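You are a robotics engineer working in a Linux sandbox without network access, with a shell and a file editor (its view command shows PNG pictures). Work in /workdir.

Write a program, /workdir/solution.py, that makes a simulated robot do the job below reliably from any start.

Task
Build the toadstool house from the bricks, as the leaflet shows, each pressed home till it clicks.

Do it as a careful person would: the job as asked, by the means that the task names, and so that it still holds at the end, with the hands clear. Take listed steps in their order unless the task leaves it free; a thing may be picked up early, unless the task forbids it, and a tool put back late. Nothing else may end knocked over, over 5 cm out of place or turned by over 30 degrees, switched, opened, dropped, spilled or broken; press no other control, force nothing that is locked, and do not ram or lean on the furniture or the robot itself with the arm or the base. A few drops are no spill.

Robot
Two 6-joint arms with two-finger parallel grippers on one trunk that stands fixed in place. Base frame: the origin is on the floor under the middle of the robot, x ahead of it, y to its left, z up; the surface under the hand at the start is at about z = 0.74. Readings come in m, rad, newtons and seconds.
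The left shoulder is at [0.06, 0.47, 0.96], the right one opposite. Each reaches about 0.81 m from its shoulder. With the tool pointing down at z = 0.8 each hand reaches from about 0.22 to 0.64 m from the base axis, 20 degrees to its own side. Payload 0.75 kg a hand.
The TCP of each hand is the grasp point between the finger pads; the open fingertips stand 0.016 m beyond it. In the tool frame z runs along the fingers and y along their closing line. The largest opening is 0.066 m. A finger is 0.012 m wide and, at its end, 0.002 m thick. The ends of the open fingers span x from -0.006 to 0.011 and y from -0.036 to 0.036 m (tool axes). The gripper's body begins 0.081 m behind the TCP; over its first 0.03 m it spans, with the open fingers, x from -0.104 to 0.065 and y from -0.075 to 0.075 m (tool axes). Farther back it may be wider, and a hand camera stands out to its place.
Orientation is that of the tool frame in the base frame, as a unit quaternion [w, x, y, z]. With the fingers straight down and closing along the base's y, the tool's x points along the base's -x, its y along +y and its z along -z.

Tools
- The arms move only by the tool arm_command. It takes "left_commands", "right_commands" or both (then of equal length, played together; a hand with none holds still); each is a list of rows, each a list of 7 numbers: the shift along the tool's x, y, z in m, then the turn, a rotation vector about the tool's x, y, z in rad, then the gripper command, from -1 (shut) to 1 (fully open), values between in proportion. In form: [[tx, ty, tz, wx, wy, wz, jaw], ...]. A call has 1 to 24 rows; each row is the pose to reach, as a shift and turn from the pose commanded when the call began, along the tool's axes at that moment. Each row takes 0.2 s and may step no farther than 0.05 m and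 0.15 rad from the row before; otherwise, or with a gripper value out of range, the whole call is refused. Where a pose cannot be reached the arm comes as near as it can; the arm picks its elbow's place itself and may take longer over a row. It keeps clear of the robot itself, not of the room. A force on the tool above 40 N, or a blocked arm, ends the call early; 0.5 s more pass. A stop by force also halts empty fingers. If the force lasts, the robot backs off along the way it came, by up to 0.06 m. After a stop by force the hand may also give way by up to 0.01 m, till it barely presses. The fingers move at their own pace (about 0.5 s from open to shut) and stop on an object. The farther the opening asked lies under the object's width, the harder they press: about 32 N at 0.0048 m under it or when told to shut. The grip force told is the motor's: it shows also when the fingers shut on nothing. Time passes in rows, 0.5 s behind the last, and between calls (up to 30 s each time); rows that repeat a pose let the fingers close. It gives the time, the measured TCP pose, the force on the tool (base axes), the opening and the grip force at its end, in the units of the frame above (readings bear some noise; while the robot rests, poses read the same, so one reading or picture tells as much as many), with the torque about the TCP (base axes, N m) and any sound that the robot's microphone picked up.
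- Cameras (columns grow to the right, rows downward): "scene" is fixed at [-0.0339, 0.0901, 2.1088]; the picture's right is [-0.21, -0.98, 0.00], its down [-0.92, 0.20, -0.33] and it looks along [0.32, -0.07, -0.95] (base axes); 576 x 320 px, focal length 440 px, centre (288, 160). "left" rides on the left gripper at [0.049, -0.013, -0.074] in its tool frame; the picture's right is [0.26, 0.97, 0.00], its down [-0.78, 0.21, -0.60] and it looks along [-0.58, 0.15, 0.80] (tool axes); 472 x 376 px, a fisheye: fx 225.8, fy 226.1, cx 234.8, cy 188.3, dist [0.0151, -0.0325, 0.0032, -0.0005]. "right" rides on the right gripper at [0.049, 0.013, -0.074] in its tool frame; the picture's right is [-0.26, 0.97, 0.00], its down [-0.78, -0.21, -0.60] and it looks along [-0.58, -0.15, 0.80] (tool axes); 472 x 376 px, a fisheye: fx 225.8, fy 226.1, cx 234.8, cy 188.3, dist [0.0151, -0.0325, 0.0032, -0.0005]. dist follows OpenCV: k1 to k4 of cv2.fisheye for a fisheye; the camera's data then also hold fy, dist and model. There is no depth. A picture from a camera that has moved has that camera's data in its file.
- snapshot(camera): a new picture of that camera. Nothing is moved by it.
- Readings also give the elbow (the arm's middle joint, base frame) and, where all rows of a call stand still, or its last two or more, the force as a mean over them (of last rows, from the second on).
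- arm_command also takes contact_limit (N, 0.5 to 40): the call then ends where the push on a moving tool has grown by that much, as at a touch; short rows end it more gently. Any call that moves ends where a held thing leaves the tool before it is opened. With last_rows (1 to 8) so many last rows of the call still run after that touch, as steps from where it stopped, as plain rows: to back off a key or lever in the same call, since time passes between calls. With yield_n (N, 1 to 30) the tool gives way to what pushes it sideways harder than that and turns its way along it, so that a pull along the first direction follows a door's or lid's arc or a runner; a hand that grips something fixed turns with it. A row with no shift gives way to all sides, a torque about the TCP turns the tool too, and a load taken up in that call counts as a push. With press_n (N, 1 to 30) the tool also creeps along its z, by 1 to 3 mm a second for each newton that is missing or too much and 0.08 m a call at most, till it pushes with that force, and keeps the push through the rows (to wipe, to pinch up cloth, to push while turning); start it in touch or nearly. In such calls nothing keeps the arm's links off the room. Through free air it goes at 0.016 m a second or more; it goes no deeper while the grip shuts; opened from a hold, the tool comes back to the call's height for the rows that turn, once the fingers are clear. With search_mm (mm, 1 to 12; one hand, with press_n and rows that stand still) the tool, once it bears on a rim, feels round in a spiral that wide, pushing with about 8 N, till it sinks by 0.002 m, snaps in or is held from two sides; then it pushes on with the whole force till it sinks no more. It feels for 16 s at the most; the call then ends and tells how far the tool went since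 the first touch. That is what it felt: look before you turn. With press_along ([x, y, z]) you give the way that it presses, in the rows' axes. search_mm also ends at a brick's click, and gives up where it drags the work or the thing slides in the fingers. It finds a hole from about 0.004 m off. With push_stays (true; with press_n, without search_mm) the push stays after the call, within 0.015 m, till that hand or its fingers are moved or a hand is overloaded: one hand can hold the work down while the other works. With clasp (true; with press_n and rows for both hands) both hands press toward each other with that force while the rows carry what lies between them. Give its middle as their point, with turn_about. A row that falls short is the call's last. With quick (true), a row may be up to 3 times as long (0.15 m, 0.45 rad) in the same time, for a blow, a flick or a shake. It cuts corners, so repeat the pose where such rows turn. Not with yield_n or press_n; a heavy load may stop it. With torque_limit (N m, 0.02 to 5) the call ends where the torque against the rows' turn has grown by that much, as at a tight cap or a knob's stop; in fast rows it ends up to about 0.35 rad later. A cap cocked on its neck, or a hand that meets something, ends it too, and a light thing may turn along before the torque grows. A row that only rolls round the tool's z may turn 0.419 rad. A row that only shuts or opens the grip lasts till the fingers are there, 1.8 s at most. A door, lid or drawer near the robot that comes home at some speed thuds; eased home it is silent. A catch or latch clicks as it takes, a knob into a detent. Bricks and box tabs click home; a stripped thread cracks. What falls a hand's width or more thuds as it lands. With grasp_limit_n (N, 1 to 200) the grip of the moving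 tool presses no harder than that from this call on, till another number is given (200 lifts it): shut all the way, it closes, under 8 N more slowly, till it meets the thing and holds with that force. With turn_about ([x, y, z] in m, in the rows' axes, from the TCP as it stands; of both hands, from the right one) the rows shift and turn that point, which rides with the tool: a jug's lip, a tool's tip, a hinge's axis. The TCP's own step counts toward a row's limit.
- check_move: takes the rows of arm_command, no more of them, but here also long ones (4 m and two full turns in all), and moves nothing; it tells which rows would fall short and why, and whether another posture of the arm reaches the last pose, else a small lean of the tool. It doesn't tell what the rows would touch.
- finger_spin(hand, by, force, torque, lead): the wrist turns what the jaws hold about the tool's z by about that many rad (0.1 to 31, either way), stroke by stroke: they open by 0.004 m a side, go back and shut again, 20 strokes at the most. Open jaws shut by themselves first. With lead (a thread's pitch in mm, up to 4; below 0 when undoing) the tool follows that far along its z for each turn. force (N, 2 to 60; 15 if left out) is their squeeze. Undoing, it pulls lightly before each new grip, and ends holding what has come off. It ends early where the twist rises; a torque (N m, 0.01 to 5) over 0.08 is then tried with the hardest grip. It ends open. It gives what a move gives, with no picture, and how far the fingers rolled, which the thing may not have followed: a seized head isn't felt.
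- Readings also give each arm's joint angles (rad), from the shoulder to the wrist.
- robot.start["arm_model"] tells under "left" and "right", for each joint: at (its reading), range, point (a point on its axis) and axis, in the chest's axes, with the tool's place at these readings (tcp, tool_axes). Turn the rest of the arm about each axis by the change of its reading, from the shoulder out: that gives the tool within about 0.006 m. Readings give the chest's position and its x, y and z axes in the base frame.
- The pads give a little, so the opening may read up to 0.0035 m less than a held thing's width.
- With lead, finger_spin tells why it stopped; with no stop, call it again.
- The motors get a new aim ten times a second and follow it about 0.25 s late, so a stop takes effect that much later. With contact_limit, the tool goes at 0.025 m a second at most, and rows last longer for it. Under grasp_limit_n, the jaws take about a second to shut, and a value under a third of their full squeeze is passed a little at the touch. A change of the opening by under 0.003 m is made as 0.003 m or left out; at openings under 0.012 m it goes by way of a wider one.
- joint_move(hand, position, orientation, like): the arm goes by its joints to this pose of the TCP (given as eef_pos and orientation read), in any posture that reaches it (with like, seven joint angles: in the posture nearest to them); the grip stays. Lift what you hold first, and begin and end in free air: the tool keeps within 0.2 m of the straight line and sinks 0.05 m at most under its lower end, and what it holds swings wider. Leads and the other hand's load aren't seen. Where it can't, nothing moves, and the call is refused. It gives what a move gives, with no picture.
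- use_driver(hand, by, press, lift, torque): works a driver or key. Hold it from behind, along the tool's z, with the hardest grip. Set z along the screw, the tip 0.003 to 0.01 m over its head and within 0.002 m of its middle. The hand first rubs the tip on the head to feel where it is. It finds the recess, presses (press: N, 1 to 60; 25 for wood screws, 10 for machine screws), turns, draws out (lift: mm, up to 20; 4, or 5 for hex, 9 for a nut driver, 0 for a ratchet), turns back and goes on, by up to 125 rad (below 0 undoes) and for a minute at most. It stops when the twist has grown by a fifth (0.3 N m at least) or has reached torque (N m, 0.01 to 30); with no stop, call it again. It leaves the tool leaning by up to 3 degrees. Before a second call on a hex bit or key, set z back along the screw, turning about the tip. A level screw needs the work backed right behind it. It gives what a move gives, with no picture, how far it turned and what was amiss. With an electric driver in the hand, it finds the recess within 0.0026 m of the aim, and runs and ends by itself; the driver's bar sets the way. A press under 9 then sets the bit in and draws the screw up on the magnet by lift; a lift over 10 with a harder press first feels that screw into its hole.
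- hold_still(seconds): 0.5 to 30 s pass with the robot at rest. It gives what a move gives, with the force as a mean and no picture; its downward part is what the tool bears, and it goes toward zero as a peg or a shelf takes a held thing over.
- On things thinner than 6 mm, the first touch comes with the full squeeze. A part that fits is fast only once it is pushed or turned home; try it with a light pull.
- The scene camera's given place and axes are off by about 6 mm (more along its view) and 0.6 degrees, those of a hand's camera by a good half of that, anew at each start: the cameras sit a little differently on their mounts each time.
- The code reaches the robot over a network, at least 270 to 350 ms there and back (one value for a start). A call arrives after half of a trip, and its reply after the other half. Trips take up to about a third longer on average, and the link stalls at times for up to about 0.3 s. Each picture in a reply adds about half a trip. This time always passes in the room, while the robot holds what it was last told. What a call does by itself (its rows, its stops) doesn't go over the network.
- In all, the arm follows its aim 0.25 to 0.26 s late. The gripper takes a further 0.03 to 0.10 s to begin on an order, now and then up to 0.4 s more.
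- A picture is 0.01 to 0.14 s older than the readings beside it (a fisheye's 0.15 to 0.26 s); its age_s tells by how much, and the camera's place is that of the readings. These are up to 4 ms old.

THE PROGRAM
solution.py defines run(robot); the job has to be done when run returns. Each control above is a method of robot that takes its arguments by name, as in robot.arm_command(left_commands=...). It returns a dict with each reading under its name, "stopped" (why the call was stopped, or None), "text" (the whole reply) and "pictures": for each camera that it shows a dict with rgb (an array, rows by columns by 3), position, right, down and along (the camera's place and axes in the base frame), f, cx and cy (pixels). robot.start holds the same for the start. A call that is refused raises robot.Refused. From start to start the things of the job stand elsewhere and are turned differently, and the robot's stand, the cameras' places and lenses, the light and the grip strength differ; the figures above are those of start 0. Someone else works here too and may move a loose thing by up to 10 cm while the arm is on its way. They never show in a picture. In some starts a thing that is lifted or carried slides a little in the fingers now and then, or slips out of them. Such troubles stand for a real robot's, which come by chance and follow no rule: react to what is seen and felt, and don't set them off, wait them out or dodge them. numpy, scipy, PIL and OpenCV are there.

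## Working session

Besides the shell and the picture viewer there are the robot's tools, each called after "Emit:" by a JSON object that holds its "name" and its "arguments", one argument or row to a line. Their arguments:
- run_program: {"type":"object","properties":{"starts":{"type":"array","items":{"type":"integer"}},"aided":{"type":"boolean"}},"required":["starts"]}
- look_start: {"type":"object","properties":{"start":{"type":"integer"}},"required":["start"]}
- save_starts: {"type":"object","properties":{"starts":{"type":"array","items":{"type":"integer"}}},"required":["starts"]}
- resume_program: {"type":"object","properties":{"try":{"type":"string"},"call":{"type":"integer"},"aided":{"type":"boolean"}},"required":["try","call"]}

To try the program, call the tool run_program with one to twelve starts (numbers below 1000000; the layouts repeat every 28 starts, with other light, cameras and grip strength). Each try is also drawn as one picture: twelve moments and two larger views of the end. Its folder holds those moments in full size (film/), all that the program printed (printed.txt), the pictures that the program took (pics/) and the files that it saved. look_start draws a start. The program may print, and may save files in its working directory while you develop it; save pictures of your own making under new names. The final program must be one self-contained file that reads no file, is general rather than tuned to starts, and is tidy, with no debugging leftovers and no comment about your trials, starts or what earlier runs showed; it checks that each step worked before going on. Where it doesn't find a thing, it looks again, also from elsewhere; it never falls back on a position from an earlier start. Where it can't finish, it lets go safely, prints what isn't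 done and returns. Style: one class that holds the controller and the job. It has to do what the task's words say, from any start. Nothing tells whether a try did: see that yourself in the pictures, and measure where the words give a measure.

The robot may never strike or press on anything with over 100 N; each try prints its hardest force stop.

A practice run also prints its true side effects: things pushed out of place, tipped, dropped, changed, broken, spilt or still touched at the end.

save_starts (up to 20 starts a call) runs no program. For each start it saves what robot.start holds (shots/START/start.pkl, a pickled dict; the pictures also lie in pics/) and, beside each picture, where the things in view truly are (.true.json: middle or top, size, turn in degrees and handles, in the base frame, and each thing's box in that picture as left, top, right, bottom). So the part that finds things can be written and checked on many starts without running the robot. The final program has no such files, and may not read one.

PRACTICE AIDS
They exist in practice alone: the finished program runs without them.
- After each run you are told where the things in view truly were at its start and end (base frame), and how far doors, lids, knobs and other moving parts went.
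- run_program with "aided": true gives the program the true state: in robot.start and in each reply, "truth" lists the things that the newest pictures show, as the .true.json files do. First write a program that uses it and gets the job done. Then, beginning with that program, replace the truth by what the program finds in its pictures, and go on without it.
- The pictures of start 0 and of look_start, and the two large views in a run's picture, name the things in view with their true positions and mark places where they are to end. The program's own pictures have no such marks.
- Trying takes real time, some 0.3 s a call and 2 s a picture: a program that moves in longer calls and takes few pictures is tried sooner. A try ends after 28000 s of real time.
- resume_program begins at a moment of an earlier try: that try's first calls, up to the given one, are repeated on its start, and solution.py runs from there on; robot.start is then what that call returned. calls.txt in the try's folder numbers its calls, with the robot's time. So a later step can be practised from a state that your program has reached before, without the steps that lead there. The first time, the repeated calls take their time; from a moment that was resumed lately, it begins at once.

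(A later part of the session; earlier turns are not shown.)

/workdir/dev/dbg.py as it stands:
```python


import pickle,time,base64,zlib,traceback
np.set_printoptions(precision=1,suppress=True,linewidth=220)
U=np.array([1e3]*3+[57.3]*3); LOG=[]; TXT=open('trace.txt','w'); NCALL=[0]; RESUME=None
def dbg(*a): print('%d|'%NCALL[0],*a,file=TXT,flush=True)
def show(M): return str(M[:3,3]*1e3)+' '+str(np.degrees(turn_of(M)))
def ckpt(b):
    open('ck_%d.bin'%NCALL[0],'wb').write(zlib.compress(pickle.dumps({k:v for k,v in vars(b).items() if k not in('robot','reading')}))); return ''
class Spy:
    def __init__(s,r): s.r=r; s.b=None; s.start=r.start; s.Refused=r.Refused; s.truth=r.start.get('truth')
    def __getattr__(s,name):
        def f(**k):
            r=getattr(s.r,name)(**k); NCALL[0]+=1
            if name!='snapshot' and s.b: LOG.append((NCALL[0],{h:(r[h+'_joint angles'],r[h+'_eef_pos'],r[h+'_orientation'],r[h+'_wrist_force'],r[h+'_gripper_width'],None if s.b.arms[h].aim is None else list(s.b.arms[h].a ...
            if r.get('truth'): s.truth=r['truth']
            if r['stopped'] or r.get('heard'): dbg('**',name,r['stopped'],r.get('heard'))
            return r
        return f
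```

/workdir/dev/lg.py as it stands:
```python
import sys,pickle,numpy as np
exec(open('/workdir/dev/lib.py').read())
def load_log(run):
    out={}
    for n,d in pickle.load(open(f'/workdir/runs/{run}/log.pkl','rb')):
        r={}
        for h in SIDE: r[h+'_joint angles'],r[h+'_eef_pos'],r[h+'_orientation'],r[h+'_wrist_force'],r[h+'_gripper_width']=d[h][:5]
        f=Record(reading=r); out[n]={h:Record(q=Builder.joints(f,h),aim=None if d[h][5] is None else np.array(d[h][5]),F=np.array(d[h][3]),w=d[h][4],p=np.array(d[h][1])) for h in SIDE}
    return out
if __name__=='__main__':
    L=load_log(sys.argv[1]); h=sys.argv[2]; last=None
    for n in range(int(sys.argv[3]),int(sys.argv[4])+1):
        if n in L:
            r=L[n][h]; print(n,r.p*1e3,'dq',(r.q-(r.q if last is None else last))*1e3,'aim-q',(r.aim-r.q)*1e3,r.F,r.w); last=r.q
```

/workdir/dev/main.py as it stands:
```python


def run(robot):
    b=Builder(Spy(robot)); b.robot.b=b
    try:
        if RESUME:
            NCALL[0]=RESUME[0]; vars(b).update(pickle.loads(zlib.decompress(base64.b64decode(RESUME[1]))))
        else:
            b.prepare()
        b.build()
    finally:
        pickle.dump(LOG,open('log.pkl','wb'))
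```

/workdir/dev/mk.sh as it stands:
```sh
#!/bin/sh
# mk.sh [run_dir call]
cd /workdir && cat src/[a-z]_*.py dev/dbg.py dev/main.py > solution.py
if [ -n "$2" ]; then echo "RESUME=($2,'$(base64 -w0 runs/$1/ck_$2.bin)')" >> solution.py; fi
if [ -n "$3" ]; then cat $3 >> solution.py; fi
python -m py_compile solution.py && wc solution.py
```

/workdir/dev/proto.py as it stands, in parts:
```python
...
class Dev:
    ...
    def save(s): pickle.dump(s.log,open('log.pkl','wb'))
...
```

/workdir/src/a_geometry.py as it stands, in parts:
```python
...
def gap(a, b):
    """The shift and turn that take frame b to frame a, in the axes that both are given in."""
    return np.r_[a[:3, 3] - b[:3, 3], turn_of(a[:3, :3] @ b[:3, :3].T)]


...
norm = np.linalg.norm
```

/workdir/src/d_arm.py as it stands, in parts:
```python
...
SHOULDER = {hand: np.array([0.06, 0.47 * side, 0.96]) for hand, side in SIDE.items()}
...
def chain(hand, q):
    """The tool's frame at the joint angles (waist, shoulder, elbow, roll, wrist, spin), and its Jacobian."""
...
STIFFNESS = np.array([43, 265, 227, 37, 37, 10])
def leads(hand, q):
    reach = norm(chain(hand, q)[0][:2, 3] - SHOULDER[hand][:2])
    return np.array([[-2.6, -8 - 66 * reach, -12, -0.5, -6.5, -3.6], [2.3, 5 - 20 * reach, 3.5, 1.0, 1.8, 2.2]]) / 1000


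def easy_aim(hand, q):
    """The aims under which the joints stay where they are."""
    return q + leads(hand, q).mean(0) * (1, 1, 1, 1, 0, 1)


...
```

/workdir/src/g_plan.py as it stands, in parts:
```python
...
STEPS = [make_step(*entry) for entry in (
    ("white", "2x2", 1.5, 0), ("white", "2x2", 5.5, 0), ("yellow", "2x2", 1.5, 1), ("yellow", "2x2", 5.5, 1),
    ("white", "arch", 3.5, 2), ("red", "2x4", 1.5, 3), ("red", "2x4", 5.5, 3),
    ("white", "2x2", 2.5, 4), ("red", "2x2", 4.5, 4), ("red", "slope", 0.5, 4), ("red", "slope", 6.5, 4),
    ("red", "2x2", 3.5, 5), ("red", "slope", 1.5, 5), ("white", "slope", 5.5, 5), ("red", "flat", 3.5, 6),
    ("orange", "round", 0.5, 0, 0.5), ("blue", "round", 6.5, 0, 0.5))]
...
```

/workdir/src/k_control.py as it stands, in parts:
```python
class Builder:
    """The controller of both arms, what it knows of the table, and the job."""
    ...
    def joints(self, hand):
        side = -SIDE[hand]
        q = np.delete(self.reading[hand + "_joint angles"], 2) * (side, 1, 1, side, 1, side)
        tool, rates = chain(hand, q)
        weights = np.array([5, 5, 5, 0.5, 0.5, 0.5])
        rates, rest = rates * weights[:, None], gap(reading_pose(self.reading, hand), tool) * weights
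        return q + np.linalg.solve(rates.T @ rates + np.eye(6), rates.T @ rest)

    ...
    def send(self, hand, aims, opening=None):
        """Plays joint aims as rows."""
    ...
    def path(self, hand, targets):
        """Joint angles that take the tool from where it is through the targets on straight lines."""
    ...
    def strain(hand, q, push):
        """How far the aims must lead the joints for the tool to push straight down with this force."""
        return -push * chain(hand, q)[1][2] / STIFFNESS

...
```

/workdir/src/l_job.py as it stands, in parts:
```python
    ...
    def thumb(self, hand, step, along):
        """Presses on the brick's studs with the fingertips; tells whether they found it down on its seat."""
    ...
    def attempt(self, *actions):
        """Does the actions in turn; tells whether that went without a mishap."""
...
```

```bash
cd /workdir; cat dev/tr.sh; grep -n "^2[01][0-9]|" runs/027_start16/trace.txt | grep "fuse\|untr" | cut -c1-160; cat dev/tries.py | head -40;  python dev/tries.py force 027
```

```text
#!/bin/sh
# tr.sh run from to [exclude]
awk -F'|' -v a=$2 -v b=$3 '$1>=a && $1<=b' /workdir/runs/$1/trace.txt | grep -v "${4:-fuse\|settle\|examine\| pick }" | sed 's/stopped in row.*measured one/STOP/; s/arm_command //; s/  */ /g; s/\[ /[/g; s/\. / /g; s/\.\]/]/g' | cut -c1-${W:-150}
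219:208| fuse green base [-0.1  0.   0.1 -0.4  0.6 -0. ] chi 2.3 match 0.90 col 0.94 n 625
222:210| fuse green base [-1.9  1.8  1.3  0.   0.8  0.1] chi 15.2 match 0.85 col 0.94 n 612
224:213| untracked green base [395.9  56. ] match 0.22 col 0.41 n 614
import sys,re,glob,numpy as np
def nums(s): return [np.array(m.replace(',',' ').split(),float) for m in re.findall(r'\[([-\d\., e]+)\]',s)]
rows=[]
for f in sorted(sum((glob.glob(f'runs/{p}*/trace.txt') for p in sys.argv[2:]),[])):
    n=0;cur=None;thumb=False;step='';last=None;att=0
    for l in open(f):
        w=l.split()
        if len(w)<2: continue
        if w[1]=='STEP': step=' '.join(w[2:5]); n=0; att=0
        if w[1]=='FINAL': step='final'
        if w[1]=='held': n=0
        if w[1]=='THUMB': thumb=True
        if w[1]=='settle': n+=1; last=nums(l)
        if w[1]=='TRY':
            cur=dict(run=f.split('/')[1],call=int(w[0][:-1]),step=step,att=att,thumb=thumb,n=n,last=last,e=nums(l)[0]/10,F=[np.linalg.norm(nums(l)[1]).round().astype(int).item()],z=[round(float(nums(l)[0][2])/10,1)],click=None,stop=False); rows.append(cur); thumb=False; att+=1; n=0
        if w[1]=='press' and cur: cur['z'].append(round(float(nums(l)[0][2])/10,1)); cur['F'].append(int(round(np.linalg.norm(nums(l)[1]))))
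        if w[1]=='**' and cur and int(w[0][:-1])-cur['call']<=len(cur['z'])+1:
            if 'click' in l and cur['click'] is None: cur['click']=int(w[0][:-1])-cur['call']
            if 'stopped' in l: cur['stop']=True
np.set_printoptions(precision=1,suppress=True)
for r in rows:
    if r['step']!='final' and (sys.argv[1]=='all' or (sys.argv[1]=='bad' and (r['click'] is None or r['stop']))): print(r['run'][9:],r['call'],r['step'],'T' if r['thumb'] else r['att'],'n',r['n'],r['last'][0][:2],'->',r['e'][[0,1,3,4,5]],r['F'],r['z'],r['click'],'STOP'*r['stop'])
R=[r for r in rows if not r['thumb']]
d=np.array([np.hypot(*r['e'][:2]) for r in R]); ok=np.array([r['click'] is not None for r in R])
print([(b,int(m.sum()),int(ok[m].sum())) for a,b in zip([0,.3,.5,.7,.9,1.2,1.6],[.3,.5,.7,.9,1.2,1.6,9]) for m in [(d>=a)&(d<b)]])
print('first try ok',np.mean([r['click'] is not None for r in R if r['att']==0]).round(2),'settles',np.bincount([r['n'] for r in R]),'stops',sum(r['stop'] for r in R),'thumbs',sum(r['thumb'] and r['step']!='final' for r in rows),'thumb clicks',sum(r['thumb'] and r['click'] is not None for r in rows))
if sys.argv[1]=='force':
    for run in sorted({r['run'] for r in R}): print(run[9:],' '.join('%s:%s'%(r['step'].split()[0],('T' if r['thumb'] else '')+str(r['F'][min(r['click'],len(r['F'])-1)])+'/%d'%r['click']) for r in rows if r['run']==run and r['click'] is not None))
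if sys.argv[1]=='late':
    print(' | '.join('%s:%s %s'%(r['run'][9:],r['step'].split()[0],str(r['z'][:r['click']+1]).replace(', ',' ')) for r in R if r['click'] is not None and r['click']>=2 and r['z'][1]>1.2))
    print('first',np.percentile([r['z'][0] for r in R if r['click'] is not None],[0,5,25,50,75,95,100]),'at click',np.percentile([r['z'][min(r['click'],len(r['z'])-1)] for r in R if r['click'] is not None],[0,5,25,50,75,95,98,100]))
[(0.3, 54, 48), (0.5, 63, 57), (0.7, 48, 41), (0.9, 25, 15), (1.2, 11, 7), (1.6, 4, 0), (9, 2, 2)]
first try ok 0.84 settles [ 0 16 40 33 21 24 20 19 12  4  2 16] stops 2 thumbs 4 thumb clicks 2
10 1:16/1 2:12/1 3:14/1 4:18/1 5:15/1 6:21/2 7:23/6 8:12/1 9:13/1 10:18/2 11:27/3 12:28/2 13:15/1 14:18/1
15 1:20/1 2:23/2 3:22/2 4:18/1 5:27/2 6:T18/1 7:24/2 8:24/2 9:15/1 10:34/3 11:14/1 12:35/3 13:21/2 14:29/2 15:36/4 16:27/3 17:25/3
16 1:20/1 2:22/2 3:20/1 4:14/1
17 1:15/1 2:14/1 3:13/1 4:15/1 5:14/1 6:27/2 7:28/2 8:14/1 9:17/1 10:14/1 11:24/2 12:15/1 13:14/1 14:16/1 15:33/4 16:20/2 17:14/1
19 1:13/1 2:15/1 3:16/1 4:20/1 5:15/1 6:21/2 7:33/4 8:32/4 9:15/1 10:21/1 11:16/1 12:34/4 13:26/2 14:28/2 15:28/3 16:19/2 17:21/2
20 1:23/4 2:23/2 3:25/3 4:24/2 5:21/2 6:24/3 7:23/3 8:23/2 9:28/2 10:26/2 10:T26/2 11:28/2 12:23/2 13:27/2 14:21/2 15:27/3 16:23/3 17:24/2
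22 1:17/1 2:12/1 3:25/2 4:17/1 5:24/2 6:16/2 7:20/2 8:19/1 9:26/2 10:21/1 11:12/1 12:16/1 13:18/1 14:14/1 15:30/3 16:13/1 17:14/1
23 1:17/1 2:26/3 3:14/1 4:34/3 5:20/1 6:26/2 7:22/2 8:12/1 9:12/1 10:17/1 11:21/1 12:19/1 13:14/1 14:20/1 15:27/2 16:13/1 17:19/2
25 1:18/1 2:16/2 3:22/2 4:19/1 5:15/1 6:18/2 7:25/2 8:20/2 9:19/1 10:18/1 11:15/1 12:17/1 13:23/2 14:20/1 15:25/3 16:12/1 17:12/1
27 1:18/1 2:14/1 3:24/2 4:13/1 5:30/3 6:18/2 7:27/2 8:18/1 9:13/1 10:20/2 11:31/2 12:13/1 13:18/1 14:23/1 15:28/2 16:21/2 17:24/3
5 1:17/1 2:20/1 3:13/1 4:15/1 5:17/1 6:21/2 7:23/2 8:18/1 9:28/2 10:14/1 11:19/1 12:27/2 13:17/1 14:23/1 15:29/3 16:13/1 17:14/1
```

```bash
cd /workdir; python dev/tries.py all 027 | grep "^15 \|^16 \|^10 " | cut -c1-170; grep "STEP\|THUMB\|thumbed\|\*\*\|AGAIN\|LIFTED\|seat\|sunk\|FINAL" runs/027_start15/trace.txt | cut -c1-110 | head -120
```

```text
10 98 1 white 2x2 0 n 2 [0.2 0.1] -> [ 0.4 -1.   0.1 -0.2 -0.1] [12, 18, 25] [4.2, 4.0, 3.9] None 
10 110 1 white 2x2 1 n 7 [0.4 0.2] -> [-0.3 -0.4  0.5 -0.1 -0.2] [9, 16] [3.1, 0.2] 1 
10 150 2 white 2x2 0 n 8 [-0.1  0.4] -> [ 0.6 -0.5  0.4 -0.2  0.1] [9, 12] [3.0, -0.0] 1 
10 171 3 yellow 2x2 0 n 5 [-0.3  0.2] -> [-0.4  0.2 -0.1 -0.2 -0.1] [10, 14] [3.2, -0.1] 1 
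10 200 4 yellow 2x2 0 n 11 [ 1.1 -2.1] -> [-0.5  0.5  0.3  0.3 -0.1] [11, 15, 22] [3.6, 3.3, 2.9] None 
10 207 4 yellow 2x2 1 n 2 [-0.3 -0.2] -> [-0.1 -0.3  0.   0.3 -0.1] [8, 18] [2.0, -1.3] 1 
10 260 5 white arch 0 n 5 [-0.1  0.3] -> [-0.   0.6 -0.1  0.4  0.1] [11, 15] [3.8, 1.1] 1 
10 281 6 red 2x4 0 n 3 [-0.3 -0.2] -> [ 0.4 -0.2 -0.2 -0.   0.2] [9, 15, 21] [3.2, 1.0, -0.5] 2 
10 320 7 red 2x4 0 n 8 [-0.3  0.2] -> [-0.2 -0.  -0.3  0.1  0.1] [14, 16, 26] [4.3, 4.1, 3.4] None 
10 330 7 red 2x4 1 n 5 [0.4 0. ] -> [ 0.1  0.5 -0.3  0.3  0.1] [14, 16, 26] [4.2, 4.1, 3.9] None 
10 342 7 red 2x4 2 n 7 [-0.4  0. ] -> [-0.3  0.4 -0.3  0.9 -0. ] [11, 20, 27] [3.9, 3.9, 3.8] None 
10 355 7 red 2x4 3 n 8 [0.1 0.1] -> [ 0.3  0.7 -0.4  1.1 -0.1] [10, 15, 26] [4.0, 4.0, 3.8] None 
10 366 7 red 2x4 4 n 6 [-0.1  0.4] -> [-0.8  0.5 -0.6  1.6 -0.2] [8, 14, 24, 32, 30, 27, 23] [3.1, 2.5, 0.0, -0.2, -0.3, -0.3, -16.8] 6 
10 406 8 white 2x2 0 n 1 [-0.3 -0.1] -> [0.4 0.2 0.1 0.2 0.2] [7, 12] [3.6, 0.1] 1 
10 430 9 red 2x2 0 n 6 [-0.1  0.2] -> [ 0.2 -0.2 -0.3 -0.2 -0.2] [12, 14, 25] [4.0, 3.7, 3.0] None 
10 441 9 red 2x2 1 n 6 [-0.3  0.1] -> [-0.  -0.2 -0.3  0.  -0.2] [9, 16, 23] [3.4, 3.3, 3.2] None 
10 452 9 red 2x2 2 n 6 [-0.3  0.2] -> [ 0.2  0.2 -0.3  0.5 -0. ] [12, 18, 24, 29, 32, 29] [3.3, 3.2, 3.1, 2.9, 2.8, 2.7] None STOP
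10 466 9 red 2x2 3 n 5 [ 0.3 -0.1] -> [ 0.1  0.8 -0.5  0.8  0.2] [11, 18, 27, 27, 32, 31] [3.3, 3.3, 3.2, 3.1, 3.1, 3.1] None STOP
10 483 9 red 2x2 4 n 3 [-0.   0.1] -> [-0.5 -0.4 -0.5  0.  -0.3] [10, 18, 24, 29, 36] [3.7, 3.6, 3.5, 3.4, 3.3] None 
10 492 9 red 2x2 5 n 2 [ 0.3 -0.2] -> [ 0.6 -0.3 -0.4  0.  -0.1] [9, 13] [2.5, -0.6] 1 
10 515 10 red slope 0 n 5 [-0.2 -0.4] -> [ 0.4  0.3  0.1 -0.3 -0.2] [13, 15, 18] [3.6, 3.2, -1.3] 2 
10 556 11 red slope 0 n 8 [-0.1 -0.3] -> [-0.  -0.5  0.   0.3 -0.3] [13, 18, 24, 26, 25, 33] [3.2, 3.0, 2.2, 1.9, 1.0, 0.6] None 
10 572 11 red slope 1 n 7 [-0.   0.1] -> [-0.1 -0.1  0.4  0.8 -0.5] [12, 19, 24] [3.9, 3.7, 3.6] None 
10 583 11 red slope 2 n 6 [-0.5  0.1] -> [-0.4  0.2  0.1  1.3 -0.3] [7, 17, 26, 27] [2.8, -0.2, -0.4, -0.6] 3 
10 604 12 red 2x2 0 n 2 [-0.1 -0.2] -> [-0.6  0.2  0.1  0.2  0.1] [11, 19, 28] [3.5, -0.8, -1.2] 2 
10 640 13 red slope 0 n 3 [-0.3 -0.1] -> [ 0.1  0.1 -0.3 -0.3  0.2] [9, 15] [2.7, -1.0] 1 
10 661 14 white slope 0 n 3 [-0.4  0.1] -> [-0.5  0.5 -0.1  0.1 -0.2] [9, 18] [3.1, 0.1] 1 
10 684 15 red flat 0 n 4 [-0.   0.5] -> [0.  0.7 0.2 0.2 0.2] [10, 22, 23, 26, 25] [3.5, 2.7, 1.6, -0.3, -7.4] None 
10 693 15 red flat 1 n 1 [0.  0.4] -> [ 0.4  1.2 -0.5 -0.9  0.2] [13, 22, 21, 24, 27] [1.5, 1.4, 1.3, 1.2, -2.1] None 
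15 100 1 white 2x2 0 n 5 [-0.  -0.3] -> [ 0.3  0.2 -0.1 -0.1 -0.2] [9, 20] [3.0, -0.2] 1 
15 145 2 white 2x2 0 n 11 [-0.8  0.8] -> [-0.2  0.8  0.4 -0.2  0.2] [9, 16, 23] [3.1, 0.3, -0.0] 2 
15 164 3 yellow 2x2 0 n 2 [-0.2  0.3] -> [-0.1 -0.8 -0.2  0.2 -0.2] [12, 19, 28] [4.3, 4.1, 3.9] None 
15 170 3 yellow 2x2 1 n 1 [0.  0.3] -> [-0.2 -0.1  0.4  0.5 -0.2] [8, 13, 22] [3.0, -0.0, -0.4] 2 
15 212 4 yellow 2x2 0 n 11 [-0.7  0.1] -> [-0.5  0.4  0.3  0.1 -0.1] [7, 18] [2.7, -0.4] 1 
15 255 5 white arch 0 n 11 [-1.2  0.4] -> [ 0.2  0.4  0.  -0.4 -0.1] [8, 13, 27] [3.2, 0.1, -0.4] 2 
15 281 6 red 2x4 0 n 7 [-0.3  0.2] -> [ 0.1 -0.2 -0.   0.4  0.1] [9, 17, 26, 31, 34] [3.4, 2.6, 0.2, 0.1, -0.0] None 
15 298 6 red 2x4 T n 3 [0.6 0.1] -> [-0.6  0.8  0.3  0.4 -0.2] [7, 17, 26, 34] [0.0, -0.1, -0.2, -0.4] None 
15 311 6 red 2x4 T n 2 [-0.2  0.4] -> [-0.1 -0.1  0.1  0.4 -0. ] [11, 17, 25, 34] [0.7, 0.6, 0.5, 0.4] None 
15 325 6 red 2x4 T n 3 [ 0.1 -0.5] -> [ 0.3  0.4  0.5  0.4 -0.1] [11, 18] [0.3, -0.0] 1 
15 358 7 red 2x4 0 n 2 [-0.1  0.1] -> [ 0.1  0.2 -0.  -0.1  0.1] [8, 14, 24] [2.9, 2.5, -0.5] 2 
15 395 8 white 2x2 0 n 4 [-0.3  0.2] -> [ 0.1 -0.5 -0.4  0.5  0.1] [8, 15, 24] [3.5, 0.7, 0.2] 2 
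15 417 9 red 2x2 0 n 2 [-0.1  0.3] -> [ 0.   0.2  0.  -0.   0.2] [10, 15] [2.6, -0.3] 1 
15 442 10 red slope 0 n 7 [-0.1 -0.3] -> [ 0.3  0.2  0.1  1.2 -0.1] [9, 20, 22, 34] [2.7, 0.2, -0.3, -0.9] 3 
15 480 11 red slope 0 n 4 [-0.  0.] -> [ 0.1 -0.3 -0.1 -0.1 -0.2] [7, 14] [2.1, -1.1] 1 
15 509 12 red 2x2 0 n 11 [-0.7 -0.3] -> [ 0.3  0.4  0.2 -0.9  0.2] [7, 13, 21, 35] [2.8, -0.4, -0.8, -0.9] 3 
15 544 13 red slope 0 n 2 [-0.4 -0.1] -> [ 0.5 -0.7 -0.4 -0.  -0.1] [10, 20, 21] [4.4, 4.2, -0.1] 2 
15 575 14 white slope 0 n 11 [-0.6 -0.5] -> [-0.9  0.   0.3 -0.7 -0.1] [9, 18, 29] [3.6, 0.8, 0.5] 2 
15 601 15 red flat 0 n 8 [-0.1 -0.4] -> [-0.6  0.1  0.4 -0.6 -0.1] [9, 18, 27, 30, 36] [3.0, 2.5, 0.3, -0.0, -0.2] 4 
15 627 16 orange round 0 n 6 [0.  0.1] -> [ 0.6  0.2 -0.7  0.6 -0.4] [9, 14, 20, 27] [2.6, -0.4, -0.5, -0.8] 3 
15 651 17 blue round 0 n 5 [-0.3  0.1] -> [-0.8  0.5  0.6 -0.3 -0.2] [9, 14, 22, 25] [2.5, -0.3, -0.6, -1.0] 3 
16 91 1 white 2x2 0 n 3 [0.3 0.2] -> [-0.5 -0.3  0.1  0.1  0.2] [12, 20] [3.2, 0.1] 1 
16 123 2 white 2x2 0 n 2 [-0.4 -0.1] -> [-0.3  0.2  0.6 -0.1 -0. ] [7, 14, 22] [4.1, 0.4, 0.4] 2 
16 147 3 yellow 2x2 0 n 4 [ 0.3 -0.2] -> [-0.1  0.1  0.3  0.1 -0. ] [17, 20] [3.0, 0.1] 1 
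16 179 4 yellow 2x2 0 n 3 [0.3 0.1] -> [-0.2 -0.3  0.1  0.4 -0. ] [10, 14] [2.7, -0.2] 1 
16 199 5 white arch 0 n 2 [0.1 0.2] -> [ 0.2  0.7  0.4  0.1 -0.1] [14, 19, 22, 31, 33, 33, 31, 34] [4.8, 2.8, 2.6, 2.4, 1.6, 1.6, 1.6, 1.5] None 
10| STEP 1 white 2x2 11.2 clicks 0 
101| ** arm_command None click
106| seat [-0.  -0.   0.4  0.  -0.   0. ] match 0.78 col 0.88 n 157
106| STEP 2 white 2x2 205.9 clicks 1 
147| ** arm_command None click
152| seat [ 0.   0.   0.9 -0.   0.   0. ] match 0.57 col 1.00 n 157
152| STEP 3 yellow 2x2 289.8 clicks 2 
172| ** arm_command None click
177| seat [ 0.  -0.   0.2  0.   0.   0. ] match 0.71 col 1.00 n 157
177| STEP 4 yellow 2x2 329.4 clicks 3 
213| ** arm_command None click
218| seat [ 0.   0.   0.5 -0.   0.   0. ] match 0.66 col 1.00 n 157
218| STEP 5 white arch 399.9 clicks 4 
257| ** arm_command None click
262| seat [ 0.   0.   0.9 -0.  -0.  -0. ] match 0.59 col 0.93 n 363
262| STEP 6 red 2x4 477.1 clicks 5 
287| sunk [ 0.1  0.3  0.5 -0.4  0.5  0.3]
291| seat [ 0.  -0.   0.5 -0.   0.   0. ] match 0.67 col 1.00 n 262
297| THUMB red 2x4 [ 2.1 -2.1 23.4] -0.79 0.0201
302| thumbed False 0.22071626073372208
305| seat [-0.   0.  -0.1 -0.   0.  -0. ] match 0.58 col 1.00 n 292
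310| THUMB red 2x4 [11.   0.  23.4] 0.0 0.0135
315| thumbed False 0.9723134521867349
318| seat [-0.   0.   0.5 -0.   0.   0. ] match 0.72 col 1.00 n 262
324| THUMB red 2x4 [-5.   0.  23.4] 0.0 0.0135
326| ** arm_command None click
327| thumbed True 0.5423723303024097
330| seat [-0. -0.  0. -0.  0.  0.] match 0.76 col 1.00 n 263
330| STEP 7 red 2x4 576.5 clicks 6 
360| ** arm_command None click
365| seat [-0.   0.   0.1 -0.  -0.   0. ] match 0.64 col 1.00 n 238
365| STEP 8 white 2x2 643.2 clicks 7 
397| ** arm_command None click
402| seat [-0.  -0.   0.3  0.  -0.   0. ] match 0.77 col 0.74 n 156
402| STEP 9 red 2x2 714.4 clicks 8 
418| ** arm_command None click
423| seat [-0.  0.  0. -0. -0.  0.] match 0.69 col 0.99 n 131
423| STEP 10 red slope 750.9 clicks 9 
445| ** arm_command None click
450| seat [-0.  -0.   0.1 -0.  -0.   0. ] match 0.78 col 0.98 n 108
450| STEP 11 red slope 795.9 clicks 10 
481| ** arm_command None click
486| seat [-0.   0.   0.2 -0.  -0.   0. ] match 0.68 col 1.00 n 108
486| STEP 12 red 2x2 866.4 clicks 11 
512| ** arm_command None click
517| seat [-0.   0.   0.2 -0.  -0.   0. ] match 0.70 col 1.00 n 157
517| STEP 13 red slope 914.5 clicks 12 
546| ** arm_command None click
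551| seat [ 0.  -0.   0.6 -0.   0.   0. ] match 0.60 col 1.00 n 108
551| STEP 14 white slope 981.9 clicks 13 
577| ** arm_command None click
582| seat [-0.   0.   0.5 -0.   0.   0. ] match 0.62 col 0.90 n 108
582| STEP 15 red flat 1032.9 clicks 14 
604| ** arm_command None pop
605| ** arm_command None click
606| ** arm_command None click
610| seat [-0.  0. -0.  0. -0.  0.] match 0.61 col 1.00 n 252
610| STEP 16 orange round 1078.8 clicks 15 
630| ** arm_command None click
635| seat [ 0.   0.  -0.1 -0.   0.  -0. ] match 0.58 col 1.00 n 114
635| STEP 17 blue round 1119.5 clicks 16 
654| ** arm_command None click
659| seat [-0.   0.   0.3  0.   0.  -0. ] match 0.48 col 0.96 n 116
659| FINAL True 17 
665| THUMB red flat [13.9  2.1 10.6] 2.36 0.0201
669| ** arm_command None pop, pop
673| ** arm_command stopped in row 3 (left hand): the force on the tool passed its limit at 41 N (the readings
674| thumbed False 0.9300904342848249
681| THUMB red flat [-18.1   2.1  10.6] 2.36 0.0201
688| thumbed False 1.4949086054378835
697| THUMB orange round [-2.1 -2.1 23.4] -2.36 0.0201
703| thumbed False -0.42312808134459257
716| THUMB blue round [-2.1  2.1 23.4] 2.36 0.0201
723| thumbed False -0.53373029832815
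733| THUMB red flat [13.9  2.1 10.6] 2.36 0.0201
741| thumbed False 0.9189128520922241
749| THUMB red flat [-18.1   2.1  10.6] 2.36 0.0201
756| ** arm_command stopped in row 3 (left hand): the force on the tool passed its limit at 40 N (the readings
757| thumbed False 1.4271741128687454
766| THUMB orange round [-2.1 -2.1 23.4] -2.36 0.0201
772| thumbed False -0.28567691857972477
781| THUMB blue round [-2.1  2.1 23.4] 2.36 0.0201
787| thumbed False -0.2742378404974044
```

```bash
cd /workdir; python dev/lg.py 027_start15 left 599 607; W=120 dev/tr.sh 027_start15 601 606; python dev/lg.py 027_start15 left 664 674; W=120 dev/tr.sh 027_start15 665 690; grep -c pop runs/01[5-7]*/trace.txt runs/027*/trace.txt | grep -v ":0"
```

```text
599 [450.5 113.6 881.3] dq [0. 0. 0. 0. 0. 0.] aim-q [-2.4 -9.9 -5.4 -0.9  1.7 -4.7] [ 1.8 -0.8  4.5] 0.0307
600 [449.9 114.1 881.5] dq [-0.1 -0.5  0.2 -0.1  3.3  1.2] aim-q [ -0.1 -10.1  -4.5   0.4   0.8  -1.9] [-3.2  2.5  0.1] 0.0307
601 [450.3 114.  880.3] dq [ 0.3  0.9  2.8  0.3 -5.6  2. ] aim-q [-0.4  8.9 -7.  -0.   5.6 -2.7] [-1.8  2.   8.3] 0.0307
602 [450.3 114.1 879.9] dq [ 1.  -0.1  1.6 -2.3 -2.5  0.3] aim-q [-1.2 20.4 11.1  1.3  4.9 -1. ] [ 4.5 -4.4 17. ] 0.0307
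603 [449.4 114.9 877.6] dq [-0.1 -1.5 10.5  0.1 -7.5 -0. ] aim-q [-1.7 34.6  8.6  1.6 13.1 -1.2] [ 9.6 -8.2 23.4] 0.0307
604 [449.4 114.9 877.3] dq [ 0.  -0.3  1.7 -0.1 -2.2  0. ] aim-q [-1.7 48.7 13.   1.3 11.3 -1.4] [ 7.6 -8.5 27.5] 0.0307
605 [449.5 114.9 877.2] dq [ 0.1 -0.   0.5  0.  -1.4  0. ] aim-q [-1.8 55.6 16.4  1.  13.2 -1.4] [ 9.8 -8.8 33. ] 0.0307
606 [449.2 114.8 877.5] dq [-0.4 -1.6  1.8 -0.3 -1.6 -0.1] aim-q [  0.2 -22.6  -6.    0.6   1.6  -0.6] [ 4.2 -4.9  2.5] 0.0307
607 [450.  115.5 877.3] dq [ 1.9 -0.1  0.9  0.  -0.9  3.6] aim-q [ -2.1 -24.   -5.1   0.2   0.9  -4.3] [ 0.3 -0.5 -0.5] 0.0348
601| TRY 7 [-5.6 0.9 29.6 4.3 -5.8 -0.9] [-1.8, 2.0, 8.3]
602| press 13 [-6.4 1.6 25.4 4.9 -7.1 -0.1] [4.5, -4.4, 17.0]
603| press 19 [-6.1 -11.8 2.9 4.1 -7 -0.1] [9.6, -8.2, 23.4]
604| ** None pop
604| press 24 [-6.1 -11.6 -0.2 4.6 -7.1 -0.1] [7.6, -8.5, 27.5]
605| ** None click
605| press 27 [-6.7 -10 -1.6 5.1 -7 -0.1] [9.8, -8.8, 33.0]
606| ** None click
664 [441.4 107.1 892.6] dq [0. 0. 0. 0. 0. 0.] aim-q [-4.  -2.1 -7.4 -3.9  3.4 -9.8] [ 2.7 -1.9  3.1] 0.02
665 [441.8 105.2 892.4] dq [ 1.1  0.   0.8 -8.4 -9.1  2.2] aim-q [ -1.2 -10.5  -5.1   1.1  -3.4  -2.9] [ 0.9 -0.9  1.6] 0.02
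666 [441.5 105.7 888.1] dq [ 0.3  6.2  3.8  0.1 -4.7  0.8] aim-q [-0.4  5.6 -8.1  0.2  4.7 -1.5] [-5.5  5.5  5.6] 0.02
667 [441.6 105.9 887.9] dq [ 0.6  0.3  0.1  0.   0.1 -0.7] aim-q [-0.7 20.  12.7 -0.4  2.7 -0. ] [ 8.  -8.6 20.3] 0.0195
668 [441.2 106.6 888. ] dq [ 1.  -5.5  9.6 -1.8 -7.3  2.7] aim-q [-2.  37.6 11.4  1.2 10.5 -2.4] [ 9.7 -9.4 26.8] 0.0195
669 [440.7 106.9 887.9] dq [-0.2 -1.1  2.1 -0.   0.8 -0. ] aim-q [-2.3 47.3  8.3  1.9 14.1 -3.7] [-0.1  0.4 23.7] 0.0195
670 [440.8 107.  887.8] dq [ 0.2  0.7 -0.5  0.1  0.2  0. ] aim-q [-2.4 59.2 15.8  1.5 14.7 -3.7] [ 4.8 -5.5 31.5] 0.0195
671 [440.7 107.  887.8] dq [-0.  -0.1  0.1 -0.3 -0.1  0. ] aim-q [-2.5 62.9 18.9  1.7 14.3 -3.8] [ 2.9 -2.2 31.7] 0.0195
672 [440.7 107.1 887.8] dq [ 0.6 -0.   0.1 -1.6  0.3  0.2] aim-q [-3.1 67.1 21.4  3.3 14.5 -4. ] [-0.5  1.1 30.8] 0.0195
673 [440.4 106.9 888.1] dq [-0.  -1.   0.6 -1.9 -0.1  0.1] aim-q [-3.4 73.3 24.2  5.7 15.  -4.2] [ 0.7 -0.4  1.6] 0.02
674 [440.4 106.9 888.1] dq [0. 0. 0. 0. 0. 0.] aim-q [0. 0. 0. 0. 0. 0.] [-2.   1.7 -1.4] 0.02
665| THUMB red flat [13.9 2.1 10.6] 2.36 0.0201
666| TRY 7 [-4.4 5.1 9.6 3.2 -2.6 -2.9] [-5.5, 5.5, 5.6]
667| press 13 [-7.3 3.9 7.7 2.9 -2.6 -2.2] [8.0, -8.6, 20.3]
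668| press 19 [-8.5 -2.9 8.2 4.8 -3.5 -2.8] [9.7, -9.4, 26.8]
669| ** None pop, pop
669| press 22 [-7.2 -9.9 7.9 3.7 -3.6 -2.9] [-0.1, 0.4, 23.7]
670| press 28 [-8.4 -9.5 5.9 3.5 -3.5 -2.8] [4.8, -5.5, 31.5]
671| press 30 [-7.7 -9.6 6 3.5 -3.7 -2.8] [2.9, -2.2, 31.7]
672| press 32 [-7.3 -10.5 5.6 3.4 -4.6 -2.3] [-0.5, 1.1, 30.8]
673| ** STOP None
674| thumbed False 0.9300904342848249
681| THUMB red flat [-18.1 2.1 10.6] 2.36 0.0201
682| TRY 7 [1.2 2.3 13.9 -2.7 -1.8 0.1] [0.1, -0.4, 8.6]
683| press 13 [0.3 5.6 13 -1.8 -3.5 0.6] [2.1, -1.2, 17.2]
684| press 19 [-0.5 5.1 12.1 -2 -3.5 1 ] [0.9, -0.2, 21.6]
685| press 25 [-1.2 4.7 10.8 -0.8 -3.2 1.4] [9.4, -6.9, 30.8]
686| press 27 [-1.1 4.1 10.7 -0.7 -3.2 1.4] [5.6, -3.8, 29.4]
687| press 29 [-1.8 4.9 9.8 -0.3 -3.2 2.6] [10.0, -6.9, 34.9]
688| thumbed False 1.4949086054378835
runs/015_start11/trace.txt:2
runs/015_start12/trace.txt:2
runs/015_start20/trace.txt:4
runs/015_start24/trace.txt:2
runs/016_start11/trace.txt:1
runs/016_start21/trace.txt:2
runs/016_start26/trace.txt:1
runs/017_start24/trace.txt:1
runs/017_start26/trace.txt:1
runs/017_start4/trace.txt:1
runs/017_start6/trace.txt:1
runs/017_start9/trace.txt:1
runs/027_start15/trace.txt:2
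runs/027_start20/trace.txt:1
```

```bash
cd /workdir; cat > dev/band.py <<'EOF'
import sys,re
args=sys.argv[1:]; sys.argv=['x']
exec(open('/workdir/dev/lg.py').read().split("if __name__")[0])
rows=[]
for run in sorted(sum((glob.glob(f'/workdir/runs/{p}*') for p in args),[])):
    r=run.split('/')[-1]
    if not os.path.exists(run+'/log.pkl'): continue
    L=load_log(r); hand=None; step=0; thumb=False; th=False
    for l in open(run+'/trace.txt'):
        m=re.match(r'(\d+)\| (\w+) (\w+)',l)
        if not m: continue
        n=int(m[1])
        if m[2]=='SITE': hand=m[3]
        if m[2]=='STEP': step=int(m[3])
        if m[2]=='THUMB': thumb=True
        if m[2]=='TRY': th,thumb=thumb,False
        if m[2]=='press' and hand and n in L and n-1 in L:
            a,b=L[n-1][hand],L[n][hand]; T,J=chain(hand,b.q)
            if T[2,2]>-0.99: continue
            rad=np.r_[T[:2,3]-SHOULDER[hand][:2],0]; reach=norm(rad); rad/=reach
            rows.append(np.r_[int(m[3]),step,th,reach,(b.p-a.p)[2]*1e3,(b.p-a.p)@rad*1e3,(b.q-a.q)[[1,2,4]]*1e3,(b.aim-b.q)[[1,2,4]]*1e3,b.F@rad,b.F[2],-J[2,1],-J[2,2],rad@J[:3,2]])
R=np.array(rows); np.save('/tmp/band.npy',R)
print('push step thumb reach dz dr dq2 dq3 dq5 l2 l3 l5 Fr Fz lev2 lev3 lev3r')
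for lo,hi in ((10,14),(14,20),(20,26),(26,32),(32,41)):
    for name,m in (('still',np.abs(R[:,4])<0.6),('sinks',(R[:,4]<-1.5)&(R[:,4]>-4.5))):
        m=m&(R[:,0]>=lo)&(R[:,0]<hi)
        if m.sum()>3: print(lo,hi,name,m.sum(),R[m,4:14].mean(0),'sd',R[m,4:14].std(0))
EOF
python dev/band.py 016 017 027
```

```text
push step thumb reach dz dr dq2 dq3 dq5 l2 l3 l5 Fr Fz lev2 lev3 lev3r
10 14 still 222 [-0.2  0.  -0.1  1.  -1.4 20.2 10.9  1.4  4.6 17.7] sd [0.2 0.1 1.4 2.5 2.6 2.1 2.5 3.4 4.6 2.7]
10 14 sinks 340 [-2.9 -0.6  4.3  2.5 -3.8 16.   9.2  3.7  5.2 15.3] sd [0.5 0.4 1.9 3.2 3.2 2.4 3.1 3.7 4.5 2.1]
14 20 still 242 [-0.2 -0.1 -1.1  2.8 -3.1 33.6 15.5  3.3  6.  23.2] sd [0.2 0.2 1.4 2.6 3.  3.6 4.2 5.3 5.1 2.9]
14 20 sinks 88 [-2.7 -0.7  2.5  4.8 -5.3 29.9 13.6  6.1  6.2 20.3] sd [0.8 0.6 2.1 3.2 3.7 3.1 3.3 3.9 4.9 2.8]
20 26 still 109 [-0.1 -0.1 -0.6  1.6 -1.6 46.4 20.   5.1  6.1 28.1] sd [0.2 0.2 1.1 2.1 2.4 4.9 4.6 5.6 5.6 2.8]
20 26 sinks 13 [-2.6 -0.6  2.9  4.2 -4.5 39.8 21.1  5.1  6.2 25.2] sd [0.4 0.5 2.1 3.2 4.  6.3 3.5 4.3 5.3 2.2]
26 32 still 80 [-0.1 -0.1 -0.2  0.7 -0.6 55.6 23.8  6.9  5.9 31.9] sd [0.1 0.2 0.8 1.4 1.8 7.  3.8 4.8 5.7 2.7]
32 41 still 12 [-0.1 -0.   0.1  0.3 -0.4 66.4 26.1  8.9  4.7 33.5] sd [0.1 0.1 0.4 0.7 0.8 4.6 4.2 2.8 4.4 2.1]
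```

```bash
cd /workdir; grep FINAL runs/027_start22/trace.txt runs/027_start20/trace.txt; cat > /tmp/x1.py <<'EOF'

VAR=Record(ke=227,wrist=False,l3=0.0)
def press(self, hand, start, push):
    q = self.joints(hand)
    tool, rates = chain(hand, q)
    drift = gap(chain(hand, start)[0], tool)
    if VAR.wrist: q[3:] += 1.5 * np.linalg.solve(rates[[0, 1, 5], 3:], drift[[0, 1, 5]])
    else: q += 1.5 * np.linalg.solve(rates, drift * (1, 1, 0, 1, 1, 1))
    end = easy_aim(hand, q)
    end[1] = q[1] + leads(hand, q)[1, 1]
    end += self.strain(hand, q, push)
    end[2] += VAR.l3
    self.send(hand, np.linspace(self.arms[hand].aim, end, 4)[1:])
Builder.press=press
def build(self):
    hand=self.hand
    for ke,l3 in ((1e5,0),(700,0),(400,0),(400,-0.004),(700,0),(400,0),(300,0)):
        STIFFNESS[2]=ke; VAR.wrist=True; VAR.l3=l3
        dbg('VAR',ke,l3); self.clicks_due=self.clicks+1
        self.attempt(lambda:self.thumb(hand,STEPS[-3],0))
Builder.build=build
EOF
dev/mk.sh 027_start22 $(grep FINAL runs/027_start22/trace.txt | cut -d'|' -f1) /tmp/x1.py
```

```text
runs/027_start22/trace.txt:541| FINAL False 17 
runs/027_start20/trace.txt:610| FINAL True 17 
  1800  11546 273453 solution.py
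```

Emit:
{"name": "resume_program", "arguments": {
  "try": "027_start22",
  "call": 541
}}

```text
start 22: the program ran to its end; ended at 1176 s after 112 calls; force stops 2, the hardest at 65 N; side effects: none; picture: runs/028_start22/film.png
truly, at the start (base frame, m): green base plate middle [0.518, 0.038, 0.745], turned -31.0 degrees; white two-by-two brick middle [0.375, 0.091, 0.752], turned -82.0 degrees; white two-by-two brick middle [0.602, -0.076, 0.752], turned 110.0 degrees; yellow two-by-two brick middle [0.411, -0.19, 0.752], turned -106.0 degrees; yellow two-by-two brick middle [0.373, 0.199, 0.752], turned 55.0 degrees; white two-by-six arch brick middle [0.412, -0.398, 0.752], turned -122.0 degrees; red two-by-four brick middle [0.481, -0.128, 0.752], turned -33.0 degrees; red two-by-four brick middle [0.499, 0.185, 0.752], turned 168.0 degrees; white two-by-two brick middle [0.305, -0.113, 0.752], turned -85.0 degrees; red two-by-two brick middle [0.454, 0.277, 0.752], turned 64.0 degrees; red two-by-two sloped brick middle [0.316, 0.103, 0.752], turned -180.0 degrees; red two-by-two sloped brick middle [0.502, -0.214, 0.752], turned 51.0 degrees; red two-by-two brick middle [0.295, 0.172, 0.752], turned 175.0 degrees; red two-by-two sloped brick middle [0.525, -0.318, 0.752], turned 160.0 degrees; white two-by-two sloped brick middle [0.645, 0.334, 0.752], turned 149.0 degrees; red two-by-four building plate middle [0.357, 0.314, 0.745], turned -20.0 degrees
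truly, at the end (base frame, m): green base plate middle [0.443, 0.162, 0.745], turned 21.0 degrees; white two-by-two brick middle [0.479, 0.158, 0.758], turned -69.0 degrees; white two-by-two brick middle [0.464, 0.152, 0.835], turned -159.0 degrees; yellow two-by-two brick middle [0.419, 0.136, 0.777], turned 111.0 degrees; yellow two-by-two brick middle [0.479, 0.158, 0.777], turned 111.0 degrees; white two-by-six arch brick middle [0.449, 0.147, 0.797], turned -160.0 degrees; red two-by-four brick middle [0.419, 0.135, 0.816], turned 20.0 degrees; red two-by-four brick middle [0.479, 0.158, 0.816], turned -159.0 degrees; white two-by-two brick middle [0.419, 0.136, 0.758], turned 111.0 degrees; red two-by-two brick middle [0.434, 0.141, 0.835], turned -70.0 degrees; red two-by-two sloped brick middle [0.494, 0.163, 0.835], turned 21.0 degrees; red two-by-two sloped brick middle [0.404, 0.13, 0.835], turned -160.0 degrees; red two-by-two brick middle [0.449, 0.146, 0.854], turned 110.0 degrees; red two-by-two sloped brick middle [0.479, 0.157, 0.854], turned 20.0 degrees; white two-by-two sloped brick middle [0.419, 0.135, 0.854], turned -160.0 degrees; red two-by-four building plate middle [0.449, 0.146, 0.867], turned -160.0 degrees
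While pressing: the left arm was stopped: stopped in row 12 (left hand): the force on the tool passed its limit at 65 N (the readings are from after the stop); the commanded pose is now the measured one
While pressing: the left arm was stopped: stopped in row 3 (left hand): the force on the tool passed its limit at 40 N (the readings are from after the stop); the commanded pose is now the measured one
```

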